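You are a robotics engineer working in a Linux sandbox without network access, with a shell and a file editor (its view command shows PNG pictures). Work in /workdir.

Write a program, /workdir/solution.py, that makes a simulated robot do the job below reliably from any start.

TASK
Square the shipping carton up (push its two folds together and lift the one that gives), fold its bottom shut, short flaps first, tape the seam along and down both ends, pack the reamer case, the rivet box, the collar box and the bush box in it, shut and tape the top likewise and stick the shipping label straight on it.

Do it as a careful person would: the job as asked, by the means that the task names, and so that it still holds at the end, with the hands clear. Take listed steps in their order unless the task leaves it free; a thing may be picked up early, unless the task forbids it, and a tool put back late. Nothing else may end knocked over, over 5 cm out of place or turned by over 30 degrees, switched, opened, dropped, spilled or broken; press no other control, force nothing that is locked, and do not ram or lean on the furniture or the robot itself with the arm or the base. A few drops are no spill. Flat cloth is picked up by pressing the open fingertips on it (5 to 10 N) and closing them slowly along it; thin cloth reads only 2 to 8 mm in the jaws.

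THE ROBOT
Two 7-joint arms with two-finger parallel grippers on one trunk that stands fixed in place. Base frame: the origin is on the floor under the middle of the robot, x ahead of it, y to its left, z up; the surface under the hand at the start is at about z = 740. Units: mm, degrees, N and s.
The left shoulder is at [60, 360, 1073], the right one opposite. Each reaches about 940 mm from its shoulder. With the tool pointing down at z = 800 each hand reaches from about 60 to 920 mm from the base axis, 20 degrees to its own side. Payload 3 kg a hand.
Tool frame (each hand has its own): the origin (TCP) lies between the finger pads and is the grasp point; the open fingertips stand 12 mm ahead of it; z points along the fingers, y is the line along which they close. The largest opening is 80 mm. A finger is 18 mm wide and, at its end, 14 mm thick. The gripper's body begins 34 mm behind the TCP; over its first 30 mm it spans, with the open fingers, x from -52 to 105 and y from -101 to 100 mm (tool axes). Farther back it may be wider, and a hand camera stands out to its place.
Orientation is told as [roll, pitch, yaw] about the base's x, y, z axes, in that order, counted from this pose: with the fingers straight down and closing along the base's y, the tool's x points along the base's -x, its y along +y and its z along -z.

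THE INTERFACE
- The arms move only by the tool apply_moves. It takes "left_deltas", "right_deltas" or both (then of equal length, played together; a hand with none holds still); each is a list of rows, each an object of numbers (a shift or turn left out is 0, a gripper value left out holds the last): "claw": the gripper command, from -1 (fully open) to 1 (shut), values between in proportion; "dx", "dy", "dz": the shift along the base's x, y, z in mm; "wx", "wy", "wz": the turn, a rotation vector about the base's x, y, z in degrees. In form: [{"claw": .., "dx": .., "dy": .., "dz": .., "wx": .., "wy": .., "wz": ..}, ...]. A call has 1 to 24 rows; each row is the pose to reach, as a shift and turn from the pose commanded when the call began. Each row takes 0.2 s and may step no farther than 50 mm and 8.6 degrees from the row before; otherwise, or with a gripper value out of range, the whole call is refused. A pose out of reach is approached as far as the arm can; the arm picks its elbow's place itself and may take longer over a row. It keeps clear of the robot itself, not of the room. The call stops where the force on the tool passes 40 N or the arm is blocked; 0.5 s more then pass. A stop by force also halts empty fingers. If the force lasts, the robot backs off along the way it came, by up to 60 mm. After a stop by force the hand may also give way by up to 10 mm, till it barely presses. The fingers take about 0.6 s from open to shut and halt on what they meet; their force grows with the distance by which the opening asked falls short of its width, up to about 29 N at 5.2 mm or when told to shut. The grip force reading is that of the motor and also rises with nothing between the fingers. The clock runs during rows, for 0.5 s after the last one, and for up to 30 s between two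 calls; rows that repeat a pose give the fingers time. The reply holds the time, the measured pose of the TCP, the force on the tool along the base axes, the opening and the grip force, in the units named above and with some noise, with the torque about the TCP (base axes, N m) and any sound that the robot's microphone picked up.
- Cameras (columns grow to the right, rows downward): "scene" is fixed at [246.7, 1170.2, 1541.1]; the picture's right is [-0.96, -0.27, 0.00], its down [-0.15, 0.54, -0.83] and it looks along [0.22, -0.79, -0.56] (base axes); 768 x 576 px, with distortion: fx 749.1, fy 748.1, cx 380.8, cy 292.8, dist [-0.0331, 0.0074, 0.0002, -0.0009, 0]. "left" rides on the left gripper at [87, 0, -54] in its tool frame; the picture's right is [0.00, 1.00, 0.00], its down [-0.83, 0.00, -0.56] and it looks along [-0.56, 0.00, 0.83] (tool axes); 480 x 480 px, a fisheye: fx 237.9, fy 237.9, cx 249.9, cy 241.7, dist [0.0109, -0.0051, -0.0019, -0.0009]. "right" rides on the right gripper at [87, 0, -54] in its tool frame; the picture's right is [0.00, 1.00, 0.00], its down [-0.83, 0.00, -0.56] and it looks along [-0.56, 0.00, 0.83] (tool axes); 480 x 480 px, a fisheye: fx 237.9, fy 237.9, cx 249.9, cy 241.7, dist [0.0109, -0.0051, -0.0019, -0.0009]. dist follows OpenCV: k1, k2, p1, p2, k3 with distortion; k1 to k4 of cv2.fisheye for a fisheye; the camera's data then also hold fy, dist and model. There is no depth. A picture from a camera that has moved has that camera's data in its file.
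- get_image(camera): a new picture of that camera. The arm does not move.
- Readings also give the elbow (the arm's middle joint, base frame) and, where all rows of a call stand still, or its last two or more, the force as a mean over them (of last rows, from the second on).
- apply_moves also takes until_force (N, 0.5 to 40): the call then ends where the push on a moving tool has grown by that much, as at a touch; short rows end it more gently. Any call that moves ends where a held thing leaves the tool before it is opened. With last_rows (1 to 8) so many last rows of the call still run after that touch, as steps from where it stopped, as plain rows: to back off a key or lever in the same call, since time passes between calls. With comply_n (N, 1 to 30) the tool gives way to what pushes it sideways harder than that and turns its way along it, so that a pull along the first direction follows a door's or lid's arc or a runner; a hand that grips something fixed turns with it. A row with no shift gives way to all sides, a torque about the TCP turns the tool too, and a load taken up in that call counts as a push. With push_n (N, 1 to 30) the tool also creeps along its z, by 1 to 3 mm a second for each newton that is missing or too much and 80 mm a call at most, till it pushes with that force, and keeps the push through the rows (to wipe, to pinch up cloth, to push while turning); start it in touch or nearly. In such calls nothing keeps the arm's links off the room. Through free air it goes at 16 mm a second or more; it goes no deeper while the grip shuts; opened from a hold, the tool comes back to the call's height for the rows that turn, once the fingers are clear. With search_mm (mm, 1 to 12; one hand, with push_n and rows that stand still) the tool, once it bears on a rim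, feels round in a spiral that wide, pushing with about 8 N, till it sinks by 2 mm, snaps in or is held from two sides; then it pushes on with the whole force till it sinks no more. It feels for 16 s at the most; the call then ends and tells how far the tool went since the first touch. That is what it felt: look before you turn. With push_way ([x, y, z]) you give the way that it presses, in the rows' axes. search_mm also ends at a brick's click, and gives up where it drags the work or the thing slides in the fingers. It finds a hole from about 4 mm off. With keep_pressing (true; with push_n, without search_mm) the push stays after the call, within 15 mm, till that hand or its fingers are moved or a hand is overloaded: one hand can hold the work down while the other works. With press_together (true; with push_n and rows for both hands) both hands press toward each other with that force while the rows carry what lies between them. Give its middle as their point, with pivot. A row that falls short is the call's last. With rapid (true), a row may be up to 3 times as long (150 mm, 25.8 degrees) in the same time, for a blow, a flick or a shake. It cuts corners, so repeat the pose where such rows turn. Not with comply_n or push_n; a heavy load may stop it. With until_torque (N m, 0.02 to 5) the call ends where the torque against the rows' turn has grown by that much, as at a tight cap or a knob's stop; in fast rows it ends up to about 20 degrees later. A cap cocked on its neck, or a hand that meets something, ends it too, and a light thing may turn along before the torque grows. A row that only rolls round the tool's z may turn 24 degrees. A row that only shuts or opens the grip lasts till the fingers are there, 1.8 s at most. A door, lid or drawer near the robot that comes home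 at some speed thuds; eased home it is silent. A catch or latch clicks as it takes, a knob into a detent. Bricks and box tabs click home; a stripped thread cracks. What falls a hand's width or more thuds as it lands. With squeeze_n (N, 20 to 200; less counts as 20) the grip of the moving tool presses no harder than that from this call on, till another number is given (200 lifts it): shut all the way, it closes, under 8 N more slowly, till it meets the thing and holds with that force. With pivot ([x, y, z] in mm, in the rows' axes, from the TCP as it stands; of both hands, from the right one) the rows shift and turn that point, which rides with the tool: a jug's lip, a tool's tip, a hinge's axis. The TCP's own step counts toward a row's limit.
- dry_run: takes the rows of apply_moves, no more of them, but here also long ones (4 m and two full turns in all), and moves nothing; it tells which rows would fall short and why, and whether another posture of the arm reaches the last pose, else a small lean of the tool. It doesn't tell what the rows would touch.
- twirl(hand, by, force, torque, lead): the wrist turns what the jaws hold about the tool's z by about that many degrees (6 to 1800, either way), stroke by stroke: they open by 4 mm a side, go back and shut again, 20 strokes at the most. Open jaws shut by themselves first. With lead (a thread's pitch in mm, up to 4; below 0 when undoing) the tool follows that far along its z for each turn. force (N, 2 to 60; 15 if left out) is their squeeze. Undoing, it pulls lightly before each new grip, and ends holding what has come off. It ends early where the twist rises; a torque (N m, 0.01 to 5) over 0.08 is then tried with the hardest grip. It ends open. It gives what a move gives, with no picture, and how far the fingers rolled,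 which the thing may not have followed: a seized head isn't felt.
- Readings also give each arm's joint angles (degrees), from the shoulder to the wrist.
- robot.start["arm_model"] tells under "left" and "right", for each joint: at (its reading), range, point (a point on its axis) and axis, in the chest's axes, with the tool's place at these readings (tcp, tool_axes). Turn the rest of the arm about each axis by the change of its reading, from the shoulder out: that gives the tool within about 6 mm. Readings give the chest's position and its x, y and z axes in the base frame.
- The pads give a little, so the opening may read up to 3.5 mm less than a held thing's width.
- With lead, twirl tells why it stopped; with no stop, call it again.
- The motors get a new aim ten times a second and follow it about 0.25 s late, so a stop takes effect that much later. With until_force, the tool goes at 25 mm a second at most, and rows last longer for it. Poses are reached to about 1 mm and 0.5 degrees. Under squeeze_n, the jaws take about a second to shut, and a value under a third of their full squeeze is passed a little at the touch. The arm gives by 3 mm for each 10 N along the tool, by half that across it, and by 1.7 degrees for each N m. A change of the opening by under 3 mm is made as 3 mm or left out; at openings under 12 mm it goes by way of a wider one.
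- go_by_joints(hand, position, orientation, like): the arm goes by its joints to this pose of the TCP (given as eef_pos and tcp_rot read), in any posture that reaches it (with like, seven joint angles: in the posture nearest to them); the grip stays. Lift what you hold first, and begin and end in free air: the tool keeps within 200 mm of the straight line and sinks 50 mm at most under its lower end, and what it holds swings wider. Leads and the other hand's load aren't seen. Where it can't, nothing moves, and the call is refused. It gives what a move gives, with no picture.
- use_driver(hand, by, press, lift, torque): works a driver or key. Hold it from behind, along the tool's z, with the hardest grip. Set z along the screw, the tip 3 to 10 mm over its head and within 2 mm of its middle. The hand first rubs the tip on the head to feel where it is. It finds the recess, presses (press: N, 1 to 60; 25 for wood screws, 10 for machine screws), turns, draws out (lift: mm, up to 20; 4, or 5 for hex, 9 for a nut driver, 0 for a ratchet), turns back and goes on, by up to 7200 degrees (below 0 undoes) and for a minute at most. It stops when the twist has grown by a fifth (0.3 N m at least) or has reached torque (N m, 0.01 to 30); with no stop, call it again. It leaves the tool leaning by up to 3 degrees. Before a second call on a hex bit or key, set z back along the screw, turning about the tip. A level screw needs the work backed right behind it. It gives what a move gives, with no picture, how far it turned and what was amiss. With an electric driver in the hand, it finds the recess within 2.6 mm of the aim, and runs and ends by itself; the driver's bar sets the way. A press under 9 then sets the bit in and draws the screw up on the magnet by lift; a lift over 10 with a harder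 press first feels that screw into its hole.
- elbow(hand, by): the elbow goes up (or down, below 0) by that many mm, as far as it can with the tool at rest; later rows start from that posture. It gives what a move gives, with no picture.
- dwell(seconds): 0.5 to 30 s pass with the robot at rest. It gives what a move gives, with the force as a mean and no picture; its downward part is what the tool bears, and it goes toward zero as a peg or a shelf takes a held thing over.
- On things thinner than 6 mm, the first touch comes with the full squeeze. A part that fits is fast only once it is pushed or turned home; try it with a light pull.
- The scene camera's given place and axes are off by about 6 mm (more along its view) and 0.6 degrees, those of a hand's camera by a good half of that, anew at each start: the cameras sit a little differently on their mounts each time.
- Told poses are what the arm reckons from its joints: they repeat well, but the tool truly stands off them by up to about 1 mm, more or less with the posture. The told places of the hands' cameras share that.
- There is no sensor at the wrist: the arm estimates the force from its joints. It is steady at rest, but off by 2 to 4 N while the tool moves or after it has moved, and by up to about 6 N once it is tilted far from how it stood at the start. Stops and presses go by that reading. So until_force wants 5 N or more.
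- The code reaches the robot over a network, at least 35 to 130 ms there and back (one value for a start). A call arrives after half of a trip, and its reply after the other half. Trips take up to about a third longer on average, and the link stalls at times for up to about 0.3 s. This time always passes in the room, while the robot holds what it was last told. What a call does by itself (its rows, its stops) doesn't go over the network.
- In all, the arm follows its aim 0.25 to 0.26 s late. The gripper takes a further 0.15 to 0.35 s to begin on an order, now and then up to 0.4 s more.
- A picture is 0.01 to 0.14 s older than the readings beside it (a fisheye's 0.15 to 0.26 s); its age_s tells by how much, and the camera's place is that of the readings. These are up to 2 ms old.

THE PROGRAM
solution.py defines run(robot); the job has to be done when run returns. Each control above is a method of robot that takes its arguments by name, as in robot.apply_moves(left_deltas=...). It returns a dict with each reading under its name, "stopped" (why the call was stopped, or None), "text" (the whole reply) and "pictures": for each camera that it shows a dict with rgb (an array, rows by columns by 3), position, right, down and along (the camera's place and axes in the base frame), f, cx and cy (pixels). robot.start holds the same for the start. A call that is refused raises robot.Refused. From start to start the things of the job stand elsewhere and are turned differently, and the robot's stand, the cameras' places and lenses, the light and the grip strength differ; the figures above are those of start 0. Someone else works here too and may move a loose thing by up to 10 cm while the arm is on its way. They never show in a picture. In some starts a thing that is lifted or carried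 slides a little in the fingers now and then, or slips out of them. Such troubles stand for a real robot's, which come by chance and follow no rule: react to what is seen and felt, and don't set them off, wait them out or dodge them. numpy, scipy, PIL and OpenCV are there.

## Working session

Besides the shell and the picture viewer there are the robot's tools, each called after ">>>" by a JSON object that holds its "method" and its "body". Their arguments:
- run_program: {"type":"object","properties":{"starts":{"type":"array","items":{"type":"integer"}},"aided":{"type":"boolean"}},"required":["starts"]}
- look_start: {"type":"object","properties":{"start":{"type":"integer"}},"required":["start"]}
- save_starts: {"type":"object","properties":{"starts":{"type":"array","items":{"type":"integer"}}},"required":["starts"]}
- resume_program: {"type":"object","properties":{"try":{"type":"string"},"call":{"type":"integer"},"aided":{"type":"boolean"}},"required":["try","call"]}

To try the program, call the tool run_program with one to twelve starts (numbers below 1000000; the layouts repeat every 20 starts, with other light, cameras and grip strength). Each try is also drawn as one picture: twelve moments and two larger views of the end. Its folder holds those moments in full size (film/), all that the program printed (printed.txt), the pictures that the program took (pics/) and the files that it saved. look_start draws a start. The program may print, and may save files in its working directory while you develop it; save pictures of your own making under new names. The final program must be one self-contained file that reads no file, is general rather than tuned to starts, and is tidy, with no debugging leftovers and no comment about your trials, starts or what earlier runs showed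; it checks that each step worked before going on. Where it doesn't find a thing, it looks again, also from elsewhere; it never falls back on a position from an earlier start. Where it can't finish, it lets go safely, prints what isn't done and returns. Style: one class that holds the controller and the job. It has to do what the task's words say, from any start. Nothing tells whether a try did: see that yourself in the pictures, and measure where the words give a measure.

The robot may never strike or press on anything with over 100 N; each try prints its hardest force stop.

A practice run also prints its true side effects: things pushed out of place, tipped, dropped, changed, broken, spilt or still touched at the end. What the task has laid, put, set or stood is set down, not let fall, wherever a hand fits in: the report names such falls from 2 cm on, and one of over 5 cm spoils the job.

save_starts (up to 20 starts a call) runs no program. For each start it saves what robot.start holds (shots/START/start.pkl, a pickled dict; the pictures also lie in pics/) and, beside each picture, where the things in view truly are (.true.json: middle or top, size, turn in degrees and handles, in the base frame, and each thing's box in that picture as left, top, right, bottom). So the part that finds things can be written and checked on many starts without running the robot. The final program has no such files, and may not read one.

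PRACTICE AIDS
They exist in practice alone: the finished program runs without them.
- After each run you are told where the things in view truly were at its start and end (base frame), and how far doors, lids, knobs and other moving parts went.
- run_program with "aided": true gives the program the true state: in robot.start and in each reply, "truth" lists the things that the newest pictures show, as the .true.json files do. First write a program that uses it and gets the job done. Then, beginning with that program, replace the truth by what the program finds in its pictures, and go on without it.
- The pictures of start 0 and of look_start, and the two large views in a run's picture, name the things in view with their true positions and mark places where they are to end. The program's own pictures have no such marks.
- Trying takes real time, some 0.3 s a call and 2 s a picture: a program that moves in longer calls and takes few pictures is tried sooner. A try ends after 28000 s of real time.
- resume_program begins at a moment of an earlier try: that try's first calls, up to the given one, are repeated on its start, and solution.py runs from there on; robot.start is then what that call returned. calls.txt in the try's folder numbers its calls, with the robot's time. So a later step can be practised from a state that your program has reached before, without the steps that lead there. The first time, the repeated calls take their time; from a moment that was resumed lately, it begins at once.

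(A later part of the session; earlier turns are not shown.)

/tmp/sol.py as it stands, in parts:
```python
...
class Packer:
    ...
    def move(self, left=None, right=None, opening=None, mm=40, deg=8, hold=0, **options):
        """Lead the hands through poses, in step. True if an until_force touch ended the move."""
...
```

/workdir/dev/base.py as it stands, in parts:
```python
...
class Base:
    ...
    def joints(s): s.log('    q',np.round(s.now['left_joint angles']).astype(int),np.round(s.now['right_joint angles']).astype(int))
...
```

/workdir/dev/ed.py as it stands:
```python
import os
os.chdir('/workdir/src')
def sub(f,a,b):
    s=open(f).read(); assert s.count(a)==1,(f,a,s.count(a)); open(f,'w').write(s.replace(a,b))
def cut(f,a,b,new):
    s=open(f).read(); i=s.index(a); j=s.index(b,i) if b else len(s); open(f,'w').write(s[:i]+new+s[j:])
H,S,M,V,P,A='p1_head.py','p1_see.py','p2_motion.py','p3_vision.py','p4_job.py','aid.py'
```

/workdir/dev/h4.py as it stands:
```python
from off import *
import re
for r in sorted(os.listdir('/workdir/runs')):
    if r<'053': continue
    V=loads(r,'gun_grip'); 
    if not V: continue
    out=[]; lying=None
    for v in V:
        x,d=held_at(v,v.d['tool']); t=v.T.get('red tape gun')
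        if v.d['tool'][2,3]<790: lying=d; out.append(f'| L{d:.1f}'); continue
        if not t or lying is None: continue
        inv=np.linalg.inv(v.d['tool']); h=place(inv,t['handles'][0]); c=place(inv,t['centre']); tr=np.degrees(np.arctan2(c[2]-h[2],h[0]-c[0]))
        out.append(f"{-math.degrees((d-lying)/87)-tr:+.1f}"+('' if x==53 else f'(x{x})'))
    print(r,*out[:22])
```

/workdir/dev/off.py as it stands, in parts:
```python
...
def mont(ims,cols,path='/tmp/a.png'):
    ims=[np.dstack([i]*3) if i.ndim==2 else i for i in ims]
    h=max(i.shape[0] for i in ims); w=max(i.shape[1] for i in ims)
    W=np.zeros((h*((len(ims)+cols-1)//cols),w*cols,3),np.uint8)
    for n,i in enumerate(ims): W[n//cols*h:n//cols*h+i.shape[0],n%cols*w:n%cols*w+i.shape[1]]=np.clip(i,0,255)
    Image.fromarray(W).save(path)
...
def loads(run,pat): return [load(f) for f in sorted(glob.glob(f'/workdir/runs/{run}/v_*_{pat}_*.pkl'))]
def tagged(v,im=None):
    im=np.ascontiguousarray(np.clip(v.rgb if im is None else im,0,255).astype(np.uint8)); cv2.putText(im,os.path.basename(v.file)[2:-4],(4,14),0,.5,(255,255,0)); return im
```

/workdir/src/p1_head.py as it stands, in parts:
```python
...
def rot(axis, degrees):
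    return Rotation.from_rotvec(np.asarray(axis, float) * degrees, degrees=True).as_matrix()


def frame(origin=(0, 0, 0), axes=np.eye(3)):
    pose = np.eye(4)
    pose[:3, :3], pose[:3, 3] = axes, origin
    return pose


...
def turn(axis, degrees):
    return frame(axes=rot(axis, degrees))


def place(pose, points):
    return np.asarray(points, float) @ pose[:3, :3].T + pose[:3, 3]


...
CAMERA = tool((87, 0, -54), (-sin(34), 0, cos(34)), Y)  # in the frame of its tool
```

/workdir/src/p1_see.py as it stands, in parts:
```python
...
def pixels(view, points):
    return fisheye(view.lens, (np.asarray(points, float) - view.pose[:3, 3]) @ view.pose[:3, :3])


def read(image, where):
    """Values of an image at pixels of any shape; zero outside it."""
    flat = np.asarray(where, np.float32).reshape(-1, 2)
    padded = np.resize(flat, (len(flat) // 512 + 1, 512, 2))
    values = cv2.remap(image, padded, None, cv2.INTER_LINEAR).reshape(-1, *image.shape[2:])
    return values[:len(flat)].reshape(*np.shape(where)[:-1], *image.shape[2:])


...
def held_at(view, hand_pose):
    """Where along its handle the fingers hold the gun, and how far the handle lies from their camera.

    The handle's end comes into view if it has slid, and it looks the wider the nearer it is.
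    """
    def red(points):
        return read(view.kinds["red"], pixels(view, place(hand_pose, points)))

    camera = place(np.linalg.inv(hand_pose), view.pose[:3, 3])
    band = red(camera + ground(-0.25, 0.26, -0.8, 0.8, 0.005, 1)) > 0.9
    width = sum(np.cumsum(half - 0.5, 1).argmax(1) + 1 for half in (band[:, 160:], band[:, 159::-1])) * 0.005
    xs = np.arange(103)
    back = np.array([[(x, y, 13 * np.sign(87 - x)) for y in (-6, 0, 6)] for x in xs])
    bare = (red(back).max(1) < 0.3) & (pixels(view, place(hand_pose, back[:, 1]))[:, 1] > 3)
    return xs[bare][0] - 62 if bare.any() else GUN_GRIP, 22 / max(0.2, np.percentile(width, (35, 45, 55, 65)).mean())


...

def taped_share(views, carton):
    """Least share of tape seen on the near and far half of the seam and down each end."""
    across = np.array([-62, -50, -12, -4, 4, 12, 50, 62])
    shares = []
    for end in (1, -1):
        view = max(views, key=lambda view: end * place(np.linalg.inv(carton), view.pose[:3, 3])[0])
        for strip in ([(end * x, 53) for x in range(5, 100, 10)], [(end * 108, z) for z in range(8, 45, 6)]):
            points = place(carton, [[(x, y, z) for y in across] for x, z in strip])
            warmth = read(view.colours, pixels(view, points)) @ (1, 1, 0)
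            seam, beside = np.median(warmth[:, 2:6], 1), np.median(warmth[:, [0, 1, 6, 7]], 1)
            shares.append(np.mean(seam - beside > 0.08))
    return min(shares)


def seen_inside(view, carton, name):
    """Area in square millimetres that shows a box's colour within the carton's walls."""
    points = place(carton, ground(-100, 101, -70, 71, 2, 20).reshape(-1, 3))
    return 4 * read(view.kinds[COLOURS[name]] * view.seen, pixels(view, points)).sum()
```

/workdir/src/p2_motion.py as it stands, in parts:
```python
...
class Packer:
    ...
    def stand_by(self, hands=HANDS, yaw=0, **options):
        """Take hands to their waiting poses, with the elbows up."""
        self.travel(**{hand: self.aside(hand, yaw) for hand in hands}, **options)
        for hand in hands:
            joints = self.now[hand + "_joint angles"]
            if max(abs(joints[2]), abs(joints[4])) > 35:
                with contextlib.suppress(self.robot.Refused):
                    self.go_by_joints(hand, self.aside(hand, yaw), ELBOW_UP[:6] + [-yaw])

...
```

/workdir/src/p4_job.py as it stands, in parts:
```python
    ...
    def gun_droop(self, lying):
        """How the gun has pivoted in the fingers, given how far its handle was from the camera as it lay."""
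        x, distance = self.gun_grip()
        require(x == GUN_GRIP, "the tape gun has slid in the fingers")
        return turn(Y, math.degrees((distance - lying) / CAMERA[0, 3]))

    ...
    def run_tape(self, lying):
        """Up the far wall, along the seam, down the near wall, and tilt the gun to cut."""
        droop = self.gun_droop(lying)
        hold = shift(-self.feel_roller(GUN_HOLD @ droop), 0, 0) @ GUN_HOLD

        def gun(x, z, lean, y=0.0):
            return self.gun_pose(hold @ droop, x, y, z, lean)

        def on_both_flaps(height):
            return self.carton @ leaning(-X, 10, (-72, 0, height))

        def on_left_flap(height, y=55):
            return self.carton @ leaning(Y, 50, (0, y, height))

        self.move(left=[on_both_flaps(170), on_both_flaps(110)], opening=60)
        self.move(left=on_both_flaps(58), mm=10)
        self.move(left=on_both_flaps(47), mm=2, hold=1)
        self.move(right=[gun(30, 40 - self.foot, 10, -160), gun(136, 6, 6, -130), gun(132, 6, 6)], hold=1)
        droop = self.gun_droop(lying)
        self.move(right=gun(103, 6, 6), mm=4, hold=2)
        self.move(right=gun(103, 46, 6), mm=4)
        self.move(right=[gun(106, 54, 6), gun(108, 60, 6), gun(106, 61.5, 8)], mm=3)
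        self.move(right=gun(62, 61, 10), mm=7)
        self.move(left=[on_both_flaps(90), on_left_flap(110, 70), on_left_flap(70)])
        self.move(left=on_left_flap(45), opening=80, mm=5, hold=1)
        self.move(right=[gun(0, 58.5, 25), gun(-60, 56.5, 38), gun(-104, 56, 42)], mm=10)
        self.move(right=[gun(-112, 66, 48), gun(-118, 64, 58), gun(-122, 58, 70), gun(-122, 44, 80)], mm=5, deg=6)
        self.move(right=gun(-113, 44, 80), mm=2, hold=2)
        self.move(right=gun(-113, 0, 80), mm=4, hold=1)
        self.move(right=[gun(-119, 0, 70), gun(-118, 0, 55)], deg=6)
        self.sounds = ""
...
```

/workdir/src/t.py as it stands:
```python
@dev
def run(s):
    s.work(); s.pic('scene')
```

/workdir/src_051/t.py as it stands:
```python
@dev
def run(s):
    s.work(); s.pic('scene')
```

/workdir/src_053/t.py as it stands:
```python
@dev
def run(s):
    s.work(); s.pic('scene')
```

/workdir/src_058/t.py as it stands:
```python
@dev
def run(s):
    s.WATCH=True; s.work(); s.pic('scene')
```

>>> {"method": "resume_program", "body": {"try": "072_start45", "call": 139}}

```text
start 45: the program ran to its end; ended at 333 s after 15 calls; force stops 0; side effects: stores carton back bottom is still touched; stores carton front bottom is still touched; tape gun is still touched; picture: runs/074_start45/film.png
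truly, at the start (base frame, mm): shipping carton middle [549.0, -183.0, 742.0], turned -81.0 degrees; reamer case middle [434.0, 62.0, 752.0], turned 56.0 degrees; shipping carton inside top [505.0, -189.0, 818.0], turned -81.0 degrees; rivet box middle [572.0, -14.0, 758.0], turned 167.0 degrees; collar box middle [620.0, 143.0, 758.0], turned 136.0 degrees; bush box middle [455.0, 328.0, 757.0], turned 78.0 degrees; shipping label middle [818.0, -415.0, 815.0], turned -89.0 degrees; shipping carton back bottom flap middle [484.0, -344.0, 751.0], turned to 0.0 degrees (shut 90.0, open 0.0); shipping carton front bottom flap middle [462.0, -196.0, 742.0], turned to 0.0 degrees (shut 90.0, open 0.0); shipping carton left bottom flap middle [461.0, -166.0, 748.0], turned to 0.0 degrees (shut 90.0, open 0.0); shipping carton back wall middle [572.0, -331.0, 751.0], turned to 178.0 degrees (shut 90.0, open 0.0); shipping carton left wall middle [545.0, -153.0, 748.0], turned to 2.0 degrees (shut 90.0, open 0.0); shipping carton back top flap middle [660.0, -317.0, 751.0], turned to 0.0 degrees (shut 90.0, open 0.0); shipping carton front top flap middle [637.0, -169.0, 742.0], turned to 0.0 degrees (shut 90.0, open 0.0); shipping carton left top flap middle [629.0, -140.0, 748.0], turned to 0.0 degrees (shut 90.0, open 0.0); red tape gun middle [576.0, -500.0, 769.0], turned -15.0 degrees
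truly, at the end (base frame, mm): shipping carton middle [561.0, 86.0, 867.0], turned 179.0 degrees; reamer case middle [757.0, 370.0, 752.0], turned -180.0 degrees; shipping carton inside top [560.0, 10.0, 911.0], turned 179.0 degrees; rivet box middle [608.0, 291.0, 758.0], turned 171.0 degrees; collar box middle [607.0, 370.0, 758.0], turned -179.0 degrees; bush box middle [455.0, 328.0, 757.0], turned 78.0 degrees; shipping label middle [818.0, -415.0, 815.0], turned -89.0 degrees; shipping carton right bottom flap middle [491.0, 11.0, 913.0], turned to 89.7 degrees (shut 90.0, open 0.0); shipping carton front bottom flap middle [560.0, 48.0, 917.0], turned to 90.0 degrees (shut 90.0, open 0.0); shipping carton right wall middle [453.0, 11.0, 866.0], turned to 89.6 degrees (shut 90.0, open 0.0); red tape gun middle [711.0, 8.0, 1054.0], turned -15.0 degrees; shipping carton back bottom flap middle [558.0, -29.0, 917.0], turned to 90.0 degrees (shut 90.0, open 0.0); shipping carton back wall middle [558.0, -67.0, 867.0], turned to 90.4 degrees (shut 90.0, open 0.0); shipping carton left bottom flap middle [628.0, 9.0, 914.0], turned to 89.7 degrees (shut 90.0, open 0.0); shipping carton right top flap middle [453.0, 11.0, 781.0], turned to 0.0 degrees (shut 90.0, open 0.0); shipping carton front top flap middle [562.0, 85.0, 778.0], turned to 1.5 degrees (shut 90.0, open 0.0)
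truly, parts that move: shipping carton back bottom flap turns from 90 (shut) to 0 (open) degrees: 0 at the start, 0 to 90 on the way, 90 at the end; shipping carton front bottom flap turns from 90 (shut) to 0 (open) degrees: 0 at the start, 0 to 90 on the way, 90 at the end; shipping carton left bottom flap turns from 90 (shut) to 0 (open) degrees: 0 at the start, 0 to 89.7 on the way, 89.7 at the end; shipping carton back wall turns from 90 (shut) to 0 (open) degrees: 178 at the start, 90.4 to 178 on the way, 90.4 at the end; shipping carton left wall turns from 90 (shut) to 0 (open) degrees: 2 at the start, 2 to 2 on the way, 2 at the end; shipping carton back top flap turns from 90 (shut) to 0 (open) degrees: 0 at the start, 0 to 0 on the way, 0 at the end; shipping carton front top flap turns from 90 (shut) to 0 (open) degrees: 0 at the start, 0 to 1.6 on the way, 1.5 at the end; shipping carton left top flap turns from 90 (shut) to 0 (open) degrees: 0 at the start, 0 to 0 on the way, 0 at the end
```

```bash
cd /workdir; sed 's/Q\[[^]]*\]//g; s/  */ /g' runs/074*/log.txt | cut -c1-170; ls runs/074*/pics
```

```text
#140 t=313.8 run R [ 706 11 1062] [ 37 80 -55] F[ 2 -1 -6] M[-0.33, -0.06, 0.36] o22g20 
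#141 t=315.9 run R [ 687 10 1063] [ 42 79 -50] F[ 6 0 -4] M[-0.39, -0.63, 0.46] o22g19 
#142 t=317.5 run R [ 687 10 1063] [ 22 81 -70] F[ 6 1 -6] M[-0.25, -0.76, 0.31] o24g20 
 phi 4 23.5 20.1
#143 t=319.1 run R [ 687 10 1063] [ -4 82 -96] F[ 7 -1 -6] M[-0.36, -0.72, 0.45] o25g20 heard: rip
 phi 8 24.8 19.9
#144 t=320.8 run R [ 687 10 1063] [ -29 80 -120] F[ 7 0 -4] M[-0.38, -0.78, 0.34] o26g20 
 phi 12 26.5 19.8
#145 t=322.4 run R [ 687 10 1063] [ -45 78 -136] F[ 6 0 -6] M[-0.3, -0.94, 0.27] o28g20 
 phi 16 28.2 19.9
#146 t=324.0 run R [ 688 9 1063] [ -56 75 -147] F[ 8 0 -6] M[-0.33, -1.02, 0.32] o30g20 
 phi 20 29.9 20.0
#147 t=325.6 run R [ 688 10 1063] [ -62 72 -153] F[ 9 -1 -6] M[-0.32, -1.01, 0.41] o32g20 
 phi 24 31.6 19.8
#148 PIC right 
#149 t=327.5 run R [ 688 9 1073] [ -63 72 -153] F[ 7 0 -7] M[-0.32, -1.14, 0.23] o32g20 
#150 t=329.1 run R [ 688 9 1082] [ -63 72 -153] F[ 8 0 -7] M[-0.26, -1.08, 0.35] o32g20 heard: rip
#151 t=330.8 run R [ 688 10 1092] [ -63 72 -153] F[ 8 0 -7] M[-0.31, -1.09, 0.44] o32g20 
#152 t=332.4 run R [ 688 9 1102] [ -63 72 -153] F[ 8 1 -6] M[-0.41, -1.11, 0.49] o32g20 heard: rip
#153 PIC right 
#154 PIC scene 
173_right.json
173_right.png
182_right.json
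182_right.png
188_right.json
188_right.png
189_scene.json
189_scene.png
```

```bash
cd /workdir/dev; python3 - <<'EOF'
from ed import *
sub(P,'''        self.move(right=gun(103, 6, 6), mm=4, hold=2)
        self.move(right=gun(103, 46, 6), mm=4)
        self.move(right=[gun(106, 54, 6), gun(108, 60, 6), gun(106, 61.5, 8)], mm=3)
''','''        self.move(right=[on_far_wall(6, 0), on_far_wall(6, twist)], mm=4, deg=4, hold=2)
        self.move(right=on_far_wall(46, twist), mm=4, hold=1)
        self.move(right=[on_far_wall(46, 0), gun(106, 54, 6), gun(108, 60, 6), gun(106, 61.5, 8)], mm=3, deg=4)
''')
sub(P,'''        def on_both_flaps(height):''','''        def on_far_wall(z, angle):
            pose = gun(103, z, 6)
            return frame(pose[:3, 3], rot(self.carton[:3, 1], angle) @ pose[:3, :3])

        def on_both_flaps(height):''')
sub(P,'''        """Up the far wall, along the seam, down the near wall, and tilt the gun to cut."""
        droop = self.gun_droop(lying)
''','''        """Up the far wall, along the seam, down the near wall, and tilt the gun to cut.

        A weak grip presses the roller on the far wall only if the hand twists and wedges the handle.
        """
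        droop, twist = self.gun_droop(lying), np.clip(1.6 * (31 - self.now["right_grip_force"]), 0, 21)
''')
cut(S,'def taped_share','def seen_inside','''def taped_share(views, carton):
    """Least share of tape seen on the near and far half of the seam and down each end."""
    def taped(view, strip):
        points = place(carton, [[(x, y, z) for y in (-62, -50, -12, -4, 4, 12, 50, 62)] for x, z in strip])
        warmth = read(view.colours, pixels(view, points)) @ (1, 1, 0)
        return np.median(warmth[:, 2:6], 1) - np.median(warmth[:, [0, 1, 6, 7]], 1) > 0.08

    shares = []
    for end in (1, -1):
        facing = max(views, key=lambda view: end * place(np.linalg.inv(carton), view.pose[:3, 3])[0])
        shares.append(taped(facing, [(end * 108, z) for z in range(8, 45, 6)]).mean())
        shares.append(np.any([taped(view, [(end * x, 53) for x in range(5, 100, 10)]) for view in views], 0).mean())
    return min(shares)


''')
EOF
cd ..; ./ctx 072_start46 7 3 170 | tail -13; ./ctx 072_start68 2 0 230 | tail -8;  ./ctx 072_start50 3 0 170
```

```text
#262 t=566.4 find_carton L [682 124 994] [0 -18 -135] F[1 0 -1] o20 R [433 -125 994] [0 -18 45] F[-1 -1 -2] o80 
--
 SEEN red tape gun [365.4 -492.4 769. ] 0.7 fit ([0.72], True) err [-3.6 -0.4] 0.7 tilt 0
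#324 t=704.7 grasp_gun R [418 -491 829] [0 0 1] F[0 0 0] o50 
#325 t=708.0 grasp_gun R [419 -492 769] [0 0 1] F[1 1 -1] o50 
#326 t=710.0 grasp_gun R [419 -492 769] [0 0 1] F[1 0 -1] o22g22 
#328 t=715.1 tape R [561 -158 954] [88 80 -2] F[-3 1 -6] o22g22 
 DROOP -40.8 true 14.6
#330 t=717.1 feel_roller R [561 -158 948] [162 59 74] F[-2 1 -6] o22g22 stopped in row 6 (right hand): the arm was blocked; the commanded pose is now the measured one the
MISHAP stopped in row 6 (right hand): the arm was blocked
#335 t=720.2 raise_elbow R [561 -158 948] [161 58 74] F[-3 2 -8] o22g21 right hand out of reach, approached as far as the arm can: row 1 stops so far: 1
#338 t=723.6 return_gun R [558 -158 967] [91 80 1] F[-2 1 -6] o22g22 stops so far: 1
#339 t=729.0 return_gun R [480 -343 861] [32 16 30] F[-1 0 -4] o22g22 stops so far: 1
--
#122 t=236.5 tip_over L [508 248 845] [45 -35 -118] F[-2 -1 2] o52 R [514 -57 846] [-45 -35 121] F[-1 -1 0] o52 
#123 t=237.2 tip_over L [508 238 845] [45 -35 -118] F[-2 0 2] o52 R [514 -56 846] [-45 -35 121] F[-1 -1 0] o52 right hand out of reach, approached as far as the arm can: row 1 (row 1: joint 6 at its end (1 is at the shoulder); sho
MISHAP a pose is out of reach
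--
#190 t=380.7 grasp_gun R [400 -410 769] [0 0 13] F[2 -2 0] o22g38 
#192 t=385.3 tape R [535 -47 955] [91 80 8] F[1 -1 0] o0g28 stopped in row 19 (right hand): the held thing left the tool; the commanded pose is now the measured one
MISHAP stopped in row 19 (right hand): the held thing left the tool
#268 t=608.3 grasp_gun R [463 -403 769] [0 0 2] F[0 1 0] o50 
#269 t=610.3 grasp_gun R [463 -403 769] [0 0 2] F[0 1 0] o22g37 
#271 t=612.3 tape R [466 -391 838] [13 13 -9] F[-1 1 0] o0g28 stopped in row 7 (right hand): the held thing left the tool; the commanded pose is now the measured one
MISHAP stopped in row 7 (right hand): the held thing left the tool
```

```bash
cd /workdir; grep -n "SURVEY\|^STEP\|^MISHAP" runs/072_start68/log.txt | head -12 | cut -c1-100; grep "^#1\(1[89]\|2[0-3]\|3[4-9]\|4[0-6]\) " runs/072_start68/log.txt | grep "tip_over\|stand_by\|go_by" | sed 's/ L \[.* R \[/ R [/; s/M\[[^]]*\]//g; s/  */ /g' | cut -c1-260; cd dev; cat > h5.py <<'EOF'
from off import *
ims=[]
V=loads('072_start46','gun_grip')
for v in V[4:8]:
    t=v.T.get('red tape gun'); inv=np.linalg.inv(v.d['tool'])
    print(v.file[-28:],held_at(v,v.d['tool']),place(inv,t['handles'][0]) if t else None); ims.append(cv2.resize(tagged(v),(360,360)))
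mont(ims,4)
EOF
python3 h5.py
```

```text
1:STEP survey #0
11:    SURVEY spot [515.  109.5] slant 5 edges 208.0 568.0 leaflet [686.8  50.8]
12:STEP square #9
26:MISHAP the fingers did not close on the bush box
51:MISHAP stopped in row 3 (left hand): the held thing left the tool
130:STEP stand_up #119
135:MISHAP a pose is out of reach
158:STEP swing_round #149
167:STEP spread #158
175:STEP fold #166
193:STEP tape #184
201:MISHAP stopped in row 19 (right hand): the held thing left the tool
#120 t=228.5 stand_by R [ 480 -230 1060] [ 0 0 90] F[1 0 0] o52 Q[ 52 -22 -33 140 -13 59 -62] 
#121 t=233.8 go_by_joints L [ 480 449 1060] [ 0 0 -90] F[ 1 -2 0] o52 Q[ -5 -20 -7 141 -3 58 -100] 
#122 t=236.5 tip_over R [514 -57 846] [-45 -35 121] F[-1 -1 0] o52 Q[ 141 -63 -117 146 4 -33 -119] 
#123 t=237.2 tip_over R [514 -56 846] [-45 -35 121] F[-1 -1 0] o52 Q[ 142 -63 -117 146 4 -33 -119] right hand out of reach, approached as far as the arm can: row 1 (row 1: joint 6 at its end (1 is at the shoulder); short by 9.0 mm and 0.0 degrees)
#135 t=254.2 go_by_joints R [ 480 -231 1060] [ 0 0 50] F[ 1 -1 0] o72 Q[ 7 -18 10 140 4 58 -36] 
#139 t=262.3 stand_by R [ 480 -231 1060] [ 0 0 90] F[ 1 -1 1] o52 Q[ 15 -18 2 140 1 58 -73] 
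#140 t=264.9 tip_over R [514 -57 846] [-45 -35 122] F[-2 0 0] o52 Q[ 43 20 -13 136 132 38 -198] 
#141 t=266.3 tip_over R [514 -37 845] [-45 -35 122] F[-1 -1 0] o52 Q[ 44 21 -12 134 134 36 -198] 
#142 t=268.5 tip_over R [514 -28 844] [-44 -35 121] F[ 0 -9 0] o52 Q[ 45 22 -12 133 135 35 -198] 
#143 t=272.5 tip_over R [554 -11 877] [ 63 -24 56] F[ 2 -10 0] o52 Q[ 28 44 -12 93 62 93 -80] 
#144 t=273.8 tip_over R [554 -11 867] [ 63 -24 56] F[ 4 -11 1] o52 Q[ 28 45 -11 92 62 92 -81] 
#145 t=275.4 tip_over R [555 -40 868] [ 63 -24 56] F[ 2 -1 0] o52 Q[ 26 44 -12 94 60 94 -83] 
#146 t=276.4 tip_over R [558 -70 917] [ 64 -24 56] F[ 1 -1 0] o52 Q[ 24 38 -13 97 58 98 -81] 
t46/v_327_gun_grip_right.pkl (53, np.float64(48.08743169398907)) [49.81 -0.38  0.01]
t46/v_329_gun_grip_right.pkl (53, np.float64(22.31661700374057)) [ 47.93  -0.02 -12.03]
t46/v_337_gun_grip_right.pkl (np.int64(40), np.float64(71.44306880454639)) [46.6   0.14 11.23]
t46/v_386_gun_grip_right.pkl (53, np.float64(48.35164835164835)) [48.5  -0.02  0.28]
```

View /tmp/a.png

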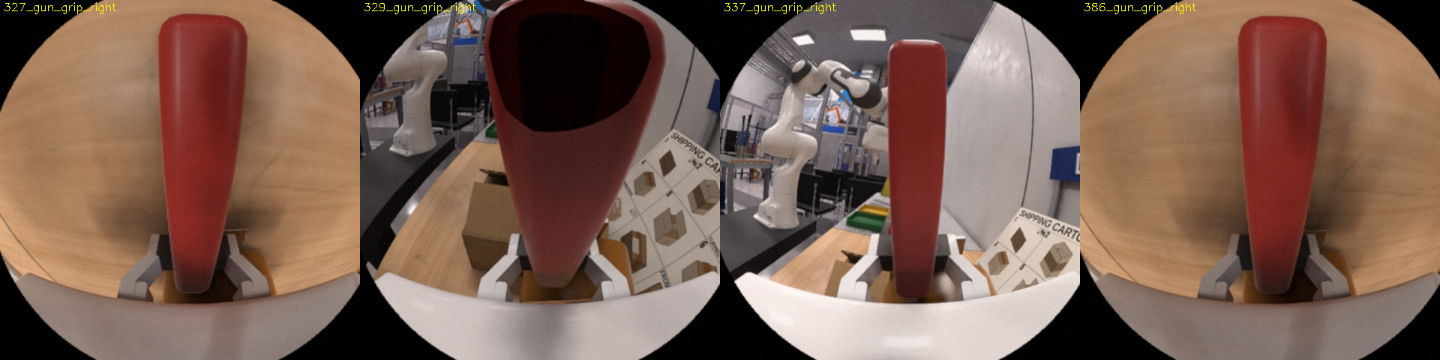

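```bash
cd /workdir/dev; python3 - <<'EOF'
from ed import *
sub(S,"np.cumsum(half - 0.5, 1).argmax(1) + 1","np.cumsum(half - 0.3, 1).argmax(1) + 1")
sub(P,"return turn(Y, math.degrees((distance - lying) / CAMERA[0, 3]))","return turn(Y, np.clip(0.57 * (distance - lying), -15, 8))")
sub(M,"abs(joints[4])) > 35","abs(joints[4])) > 22")
EOF
sed -i 's/-math.degrees((d-lying)\/87)/-0.57*(d-lying)/' h4.py; python3 h4.py | grep "L" | cut -c1-110; cd ../src; ./mk t.py
```

```text
055_start21 | L44.9 +0.6
056_start21 | L44.4 -0.2 -0.1 +0.0
058_start23 | L46.3
058_start40 | L37.9 +0.5 +0.4 +0.0 | L37.9 +0.3 -0.1 +0.3
058_start41 | L45.0 +0.1 +0.6 +0.7 | L45.2 +0.3 +0.5 +0.1
072_start42 | L49.4 +0.0 +0.3 +0.6 | L50.0 +0.1 +0.7 +0.5 | L50.0 +0.1 -0.3 +0.4 | L50.6 +0.4 -0.0 +0.9 | L49.
072_start45 | L43.9 -0.6 -0.4 -0.1 | L43.6 +0.4 -0.1 -0.6 | L43.6 +0.0 +0.2 -0.1 | L43.6 +0.1 -0.0 +0.1 | L44.
072_start46 | L48.4 +1.0 -0.0 +0.6 | L48.1 +0.1 +0.6(x40) | L48.4 +0.6 +0.5 +0.2
072_start47 | L47.8 +0.7 +0.2 +0.2 | L47.6 +0.8 +0.3 +0.5 | L47.8 +1.0 +0.3 +0.7 | L48.4 +0.3 +1.0 +0.7 | L47.
072_start50 | L41.8 +1.0 +0.6 +0.5 | L42.1 | L42.7 +0.3 +0.3 +0.6
072_start68 | L42.3 | L42.7 -0.0 +0.3 +0.6 | L42.3 +0.0 +0.5 +0.5
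```

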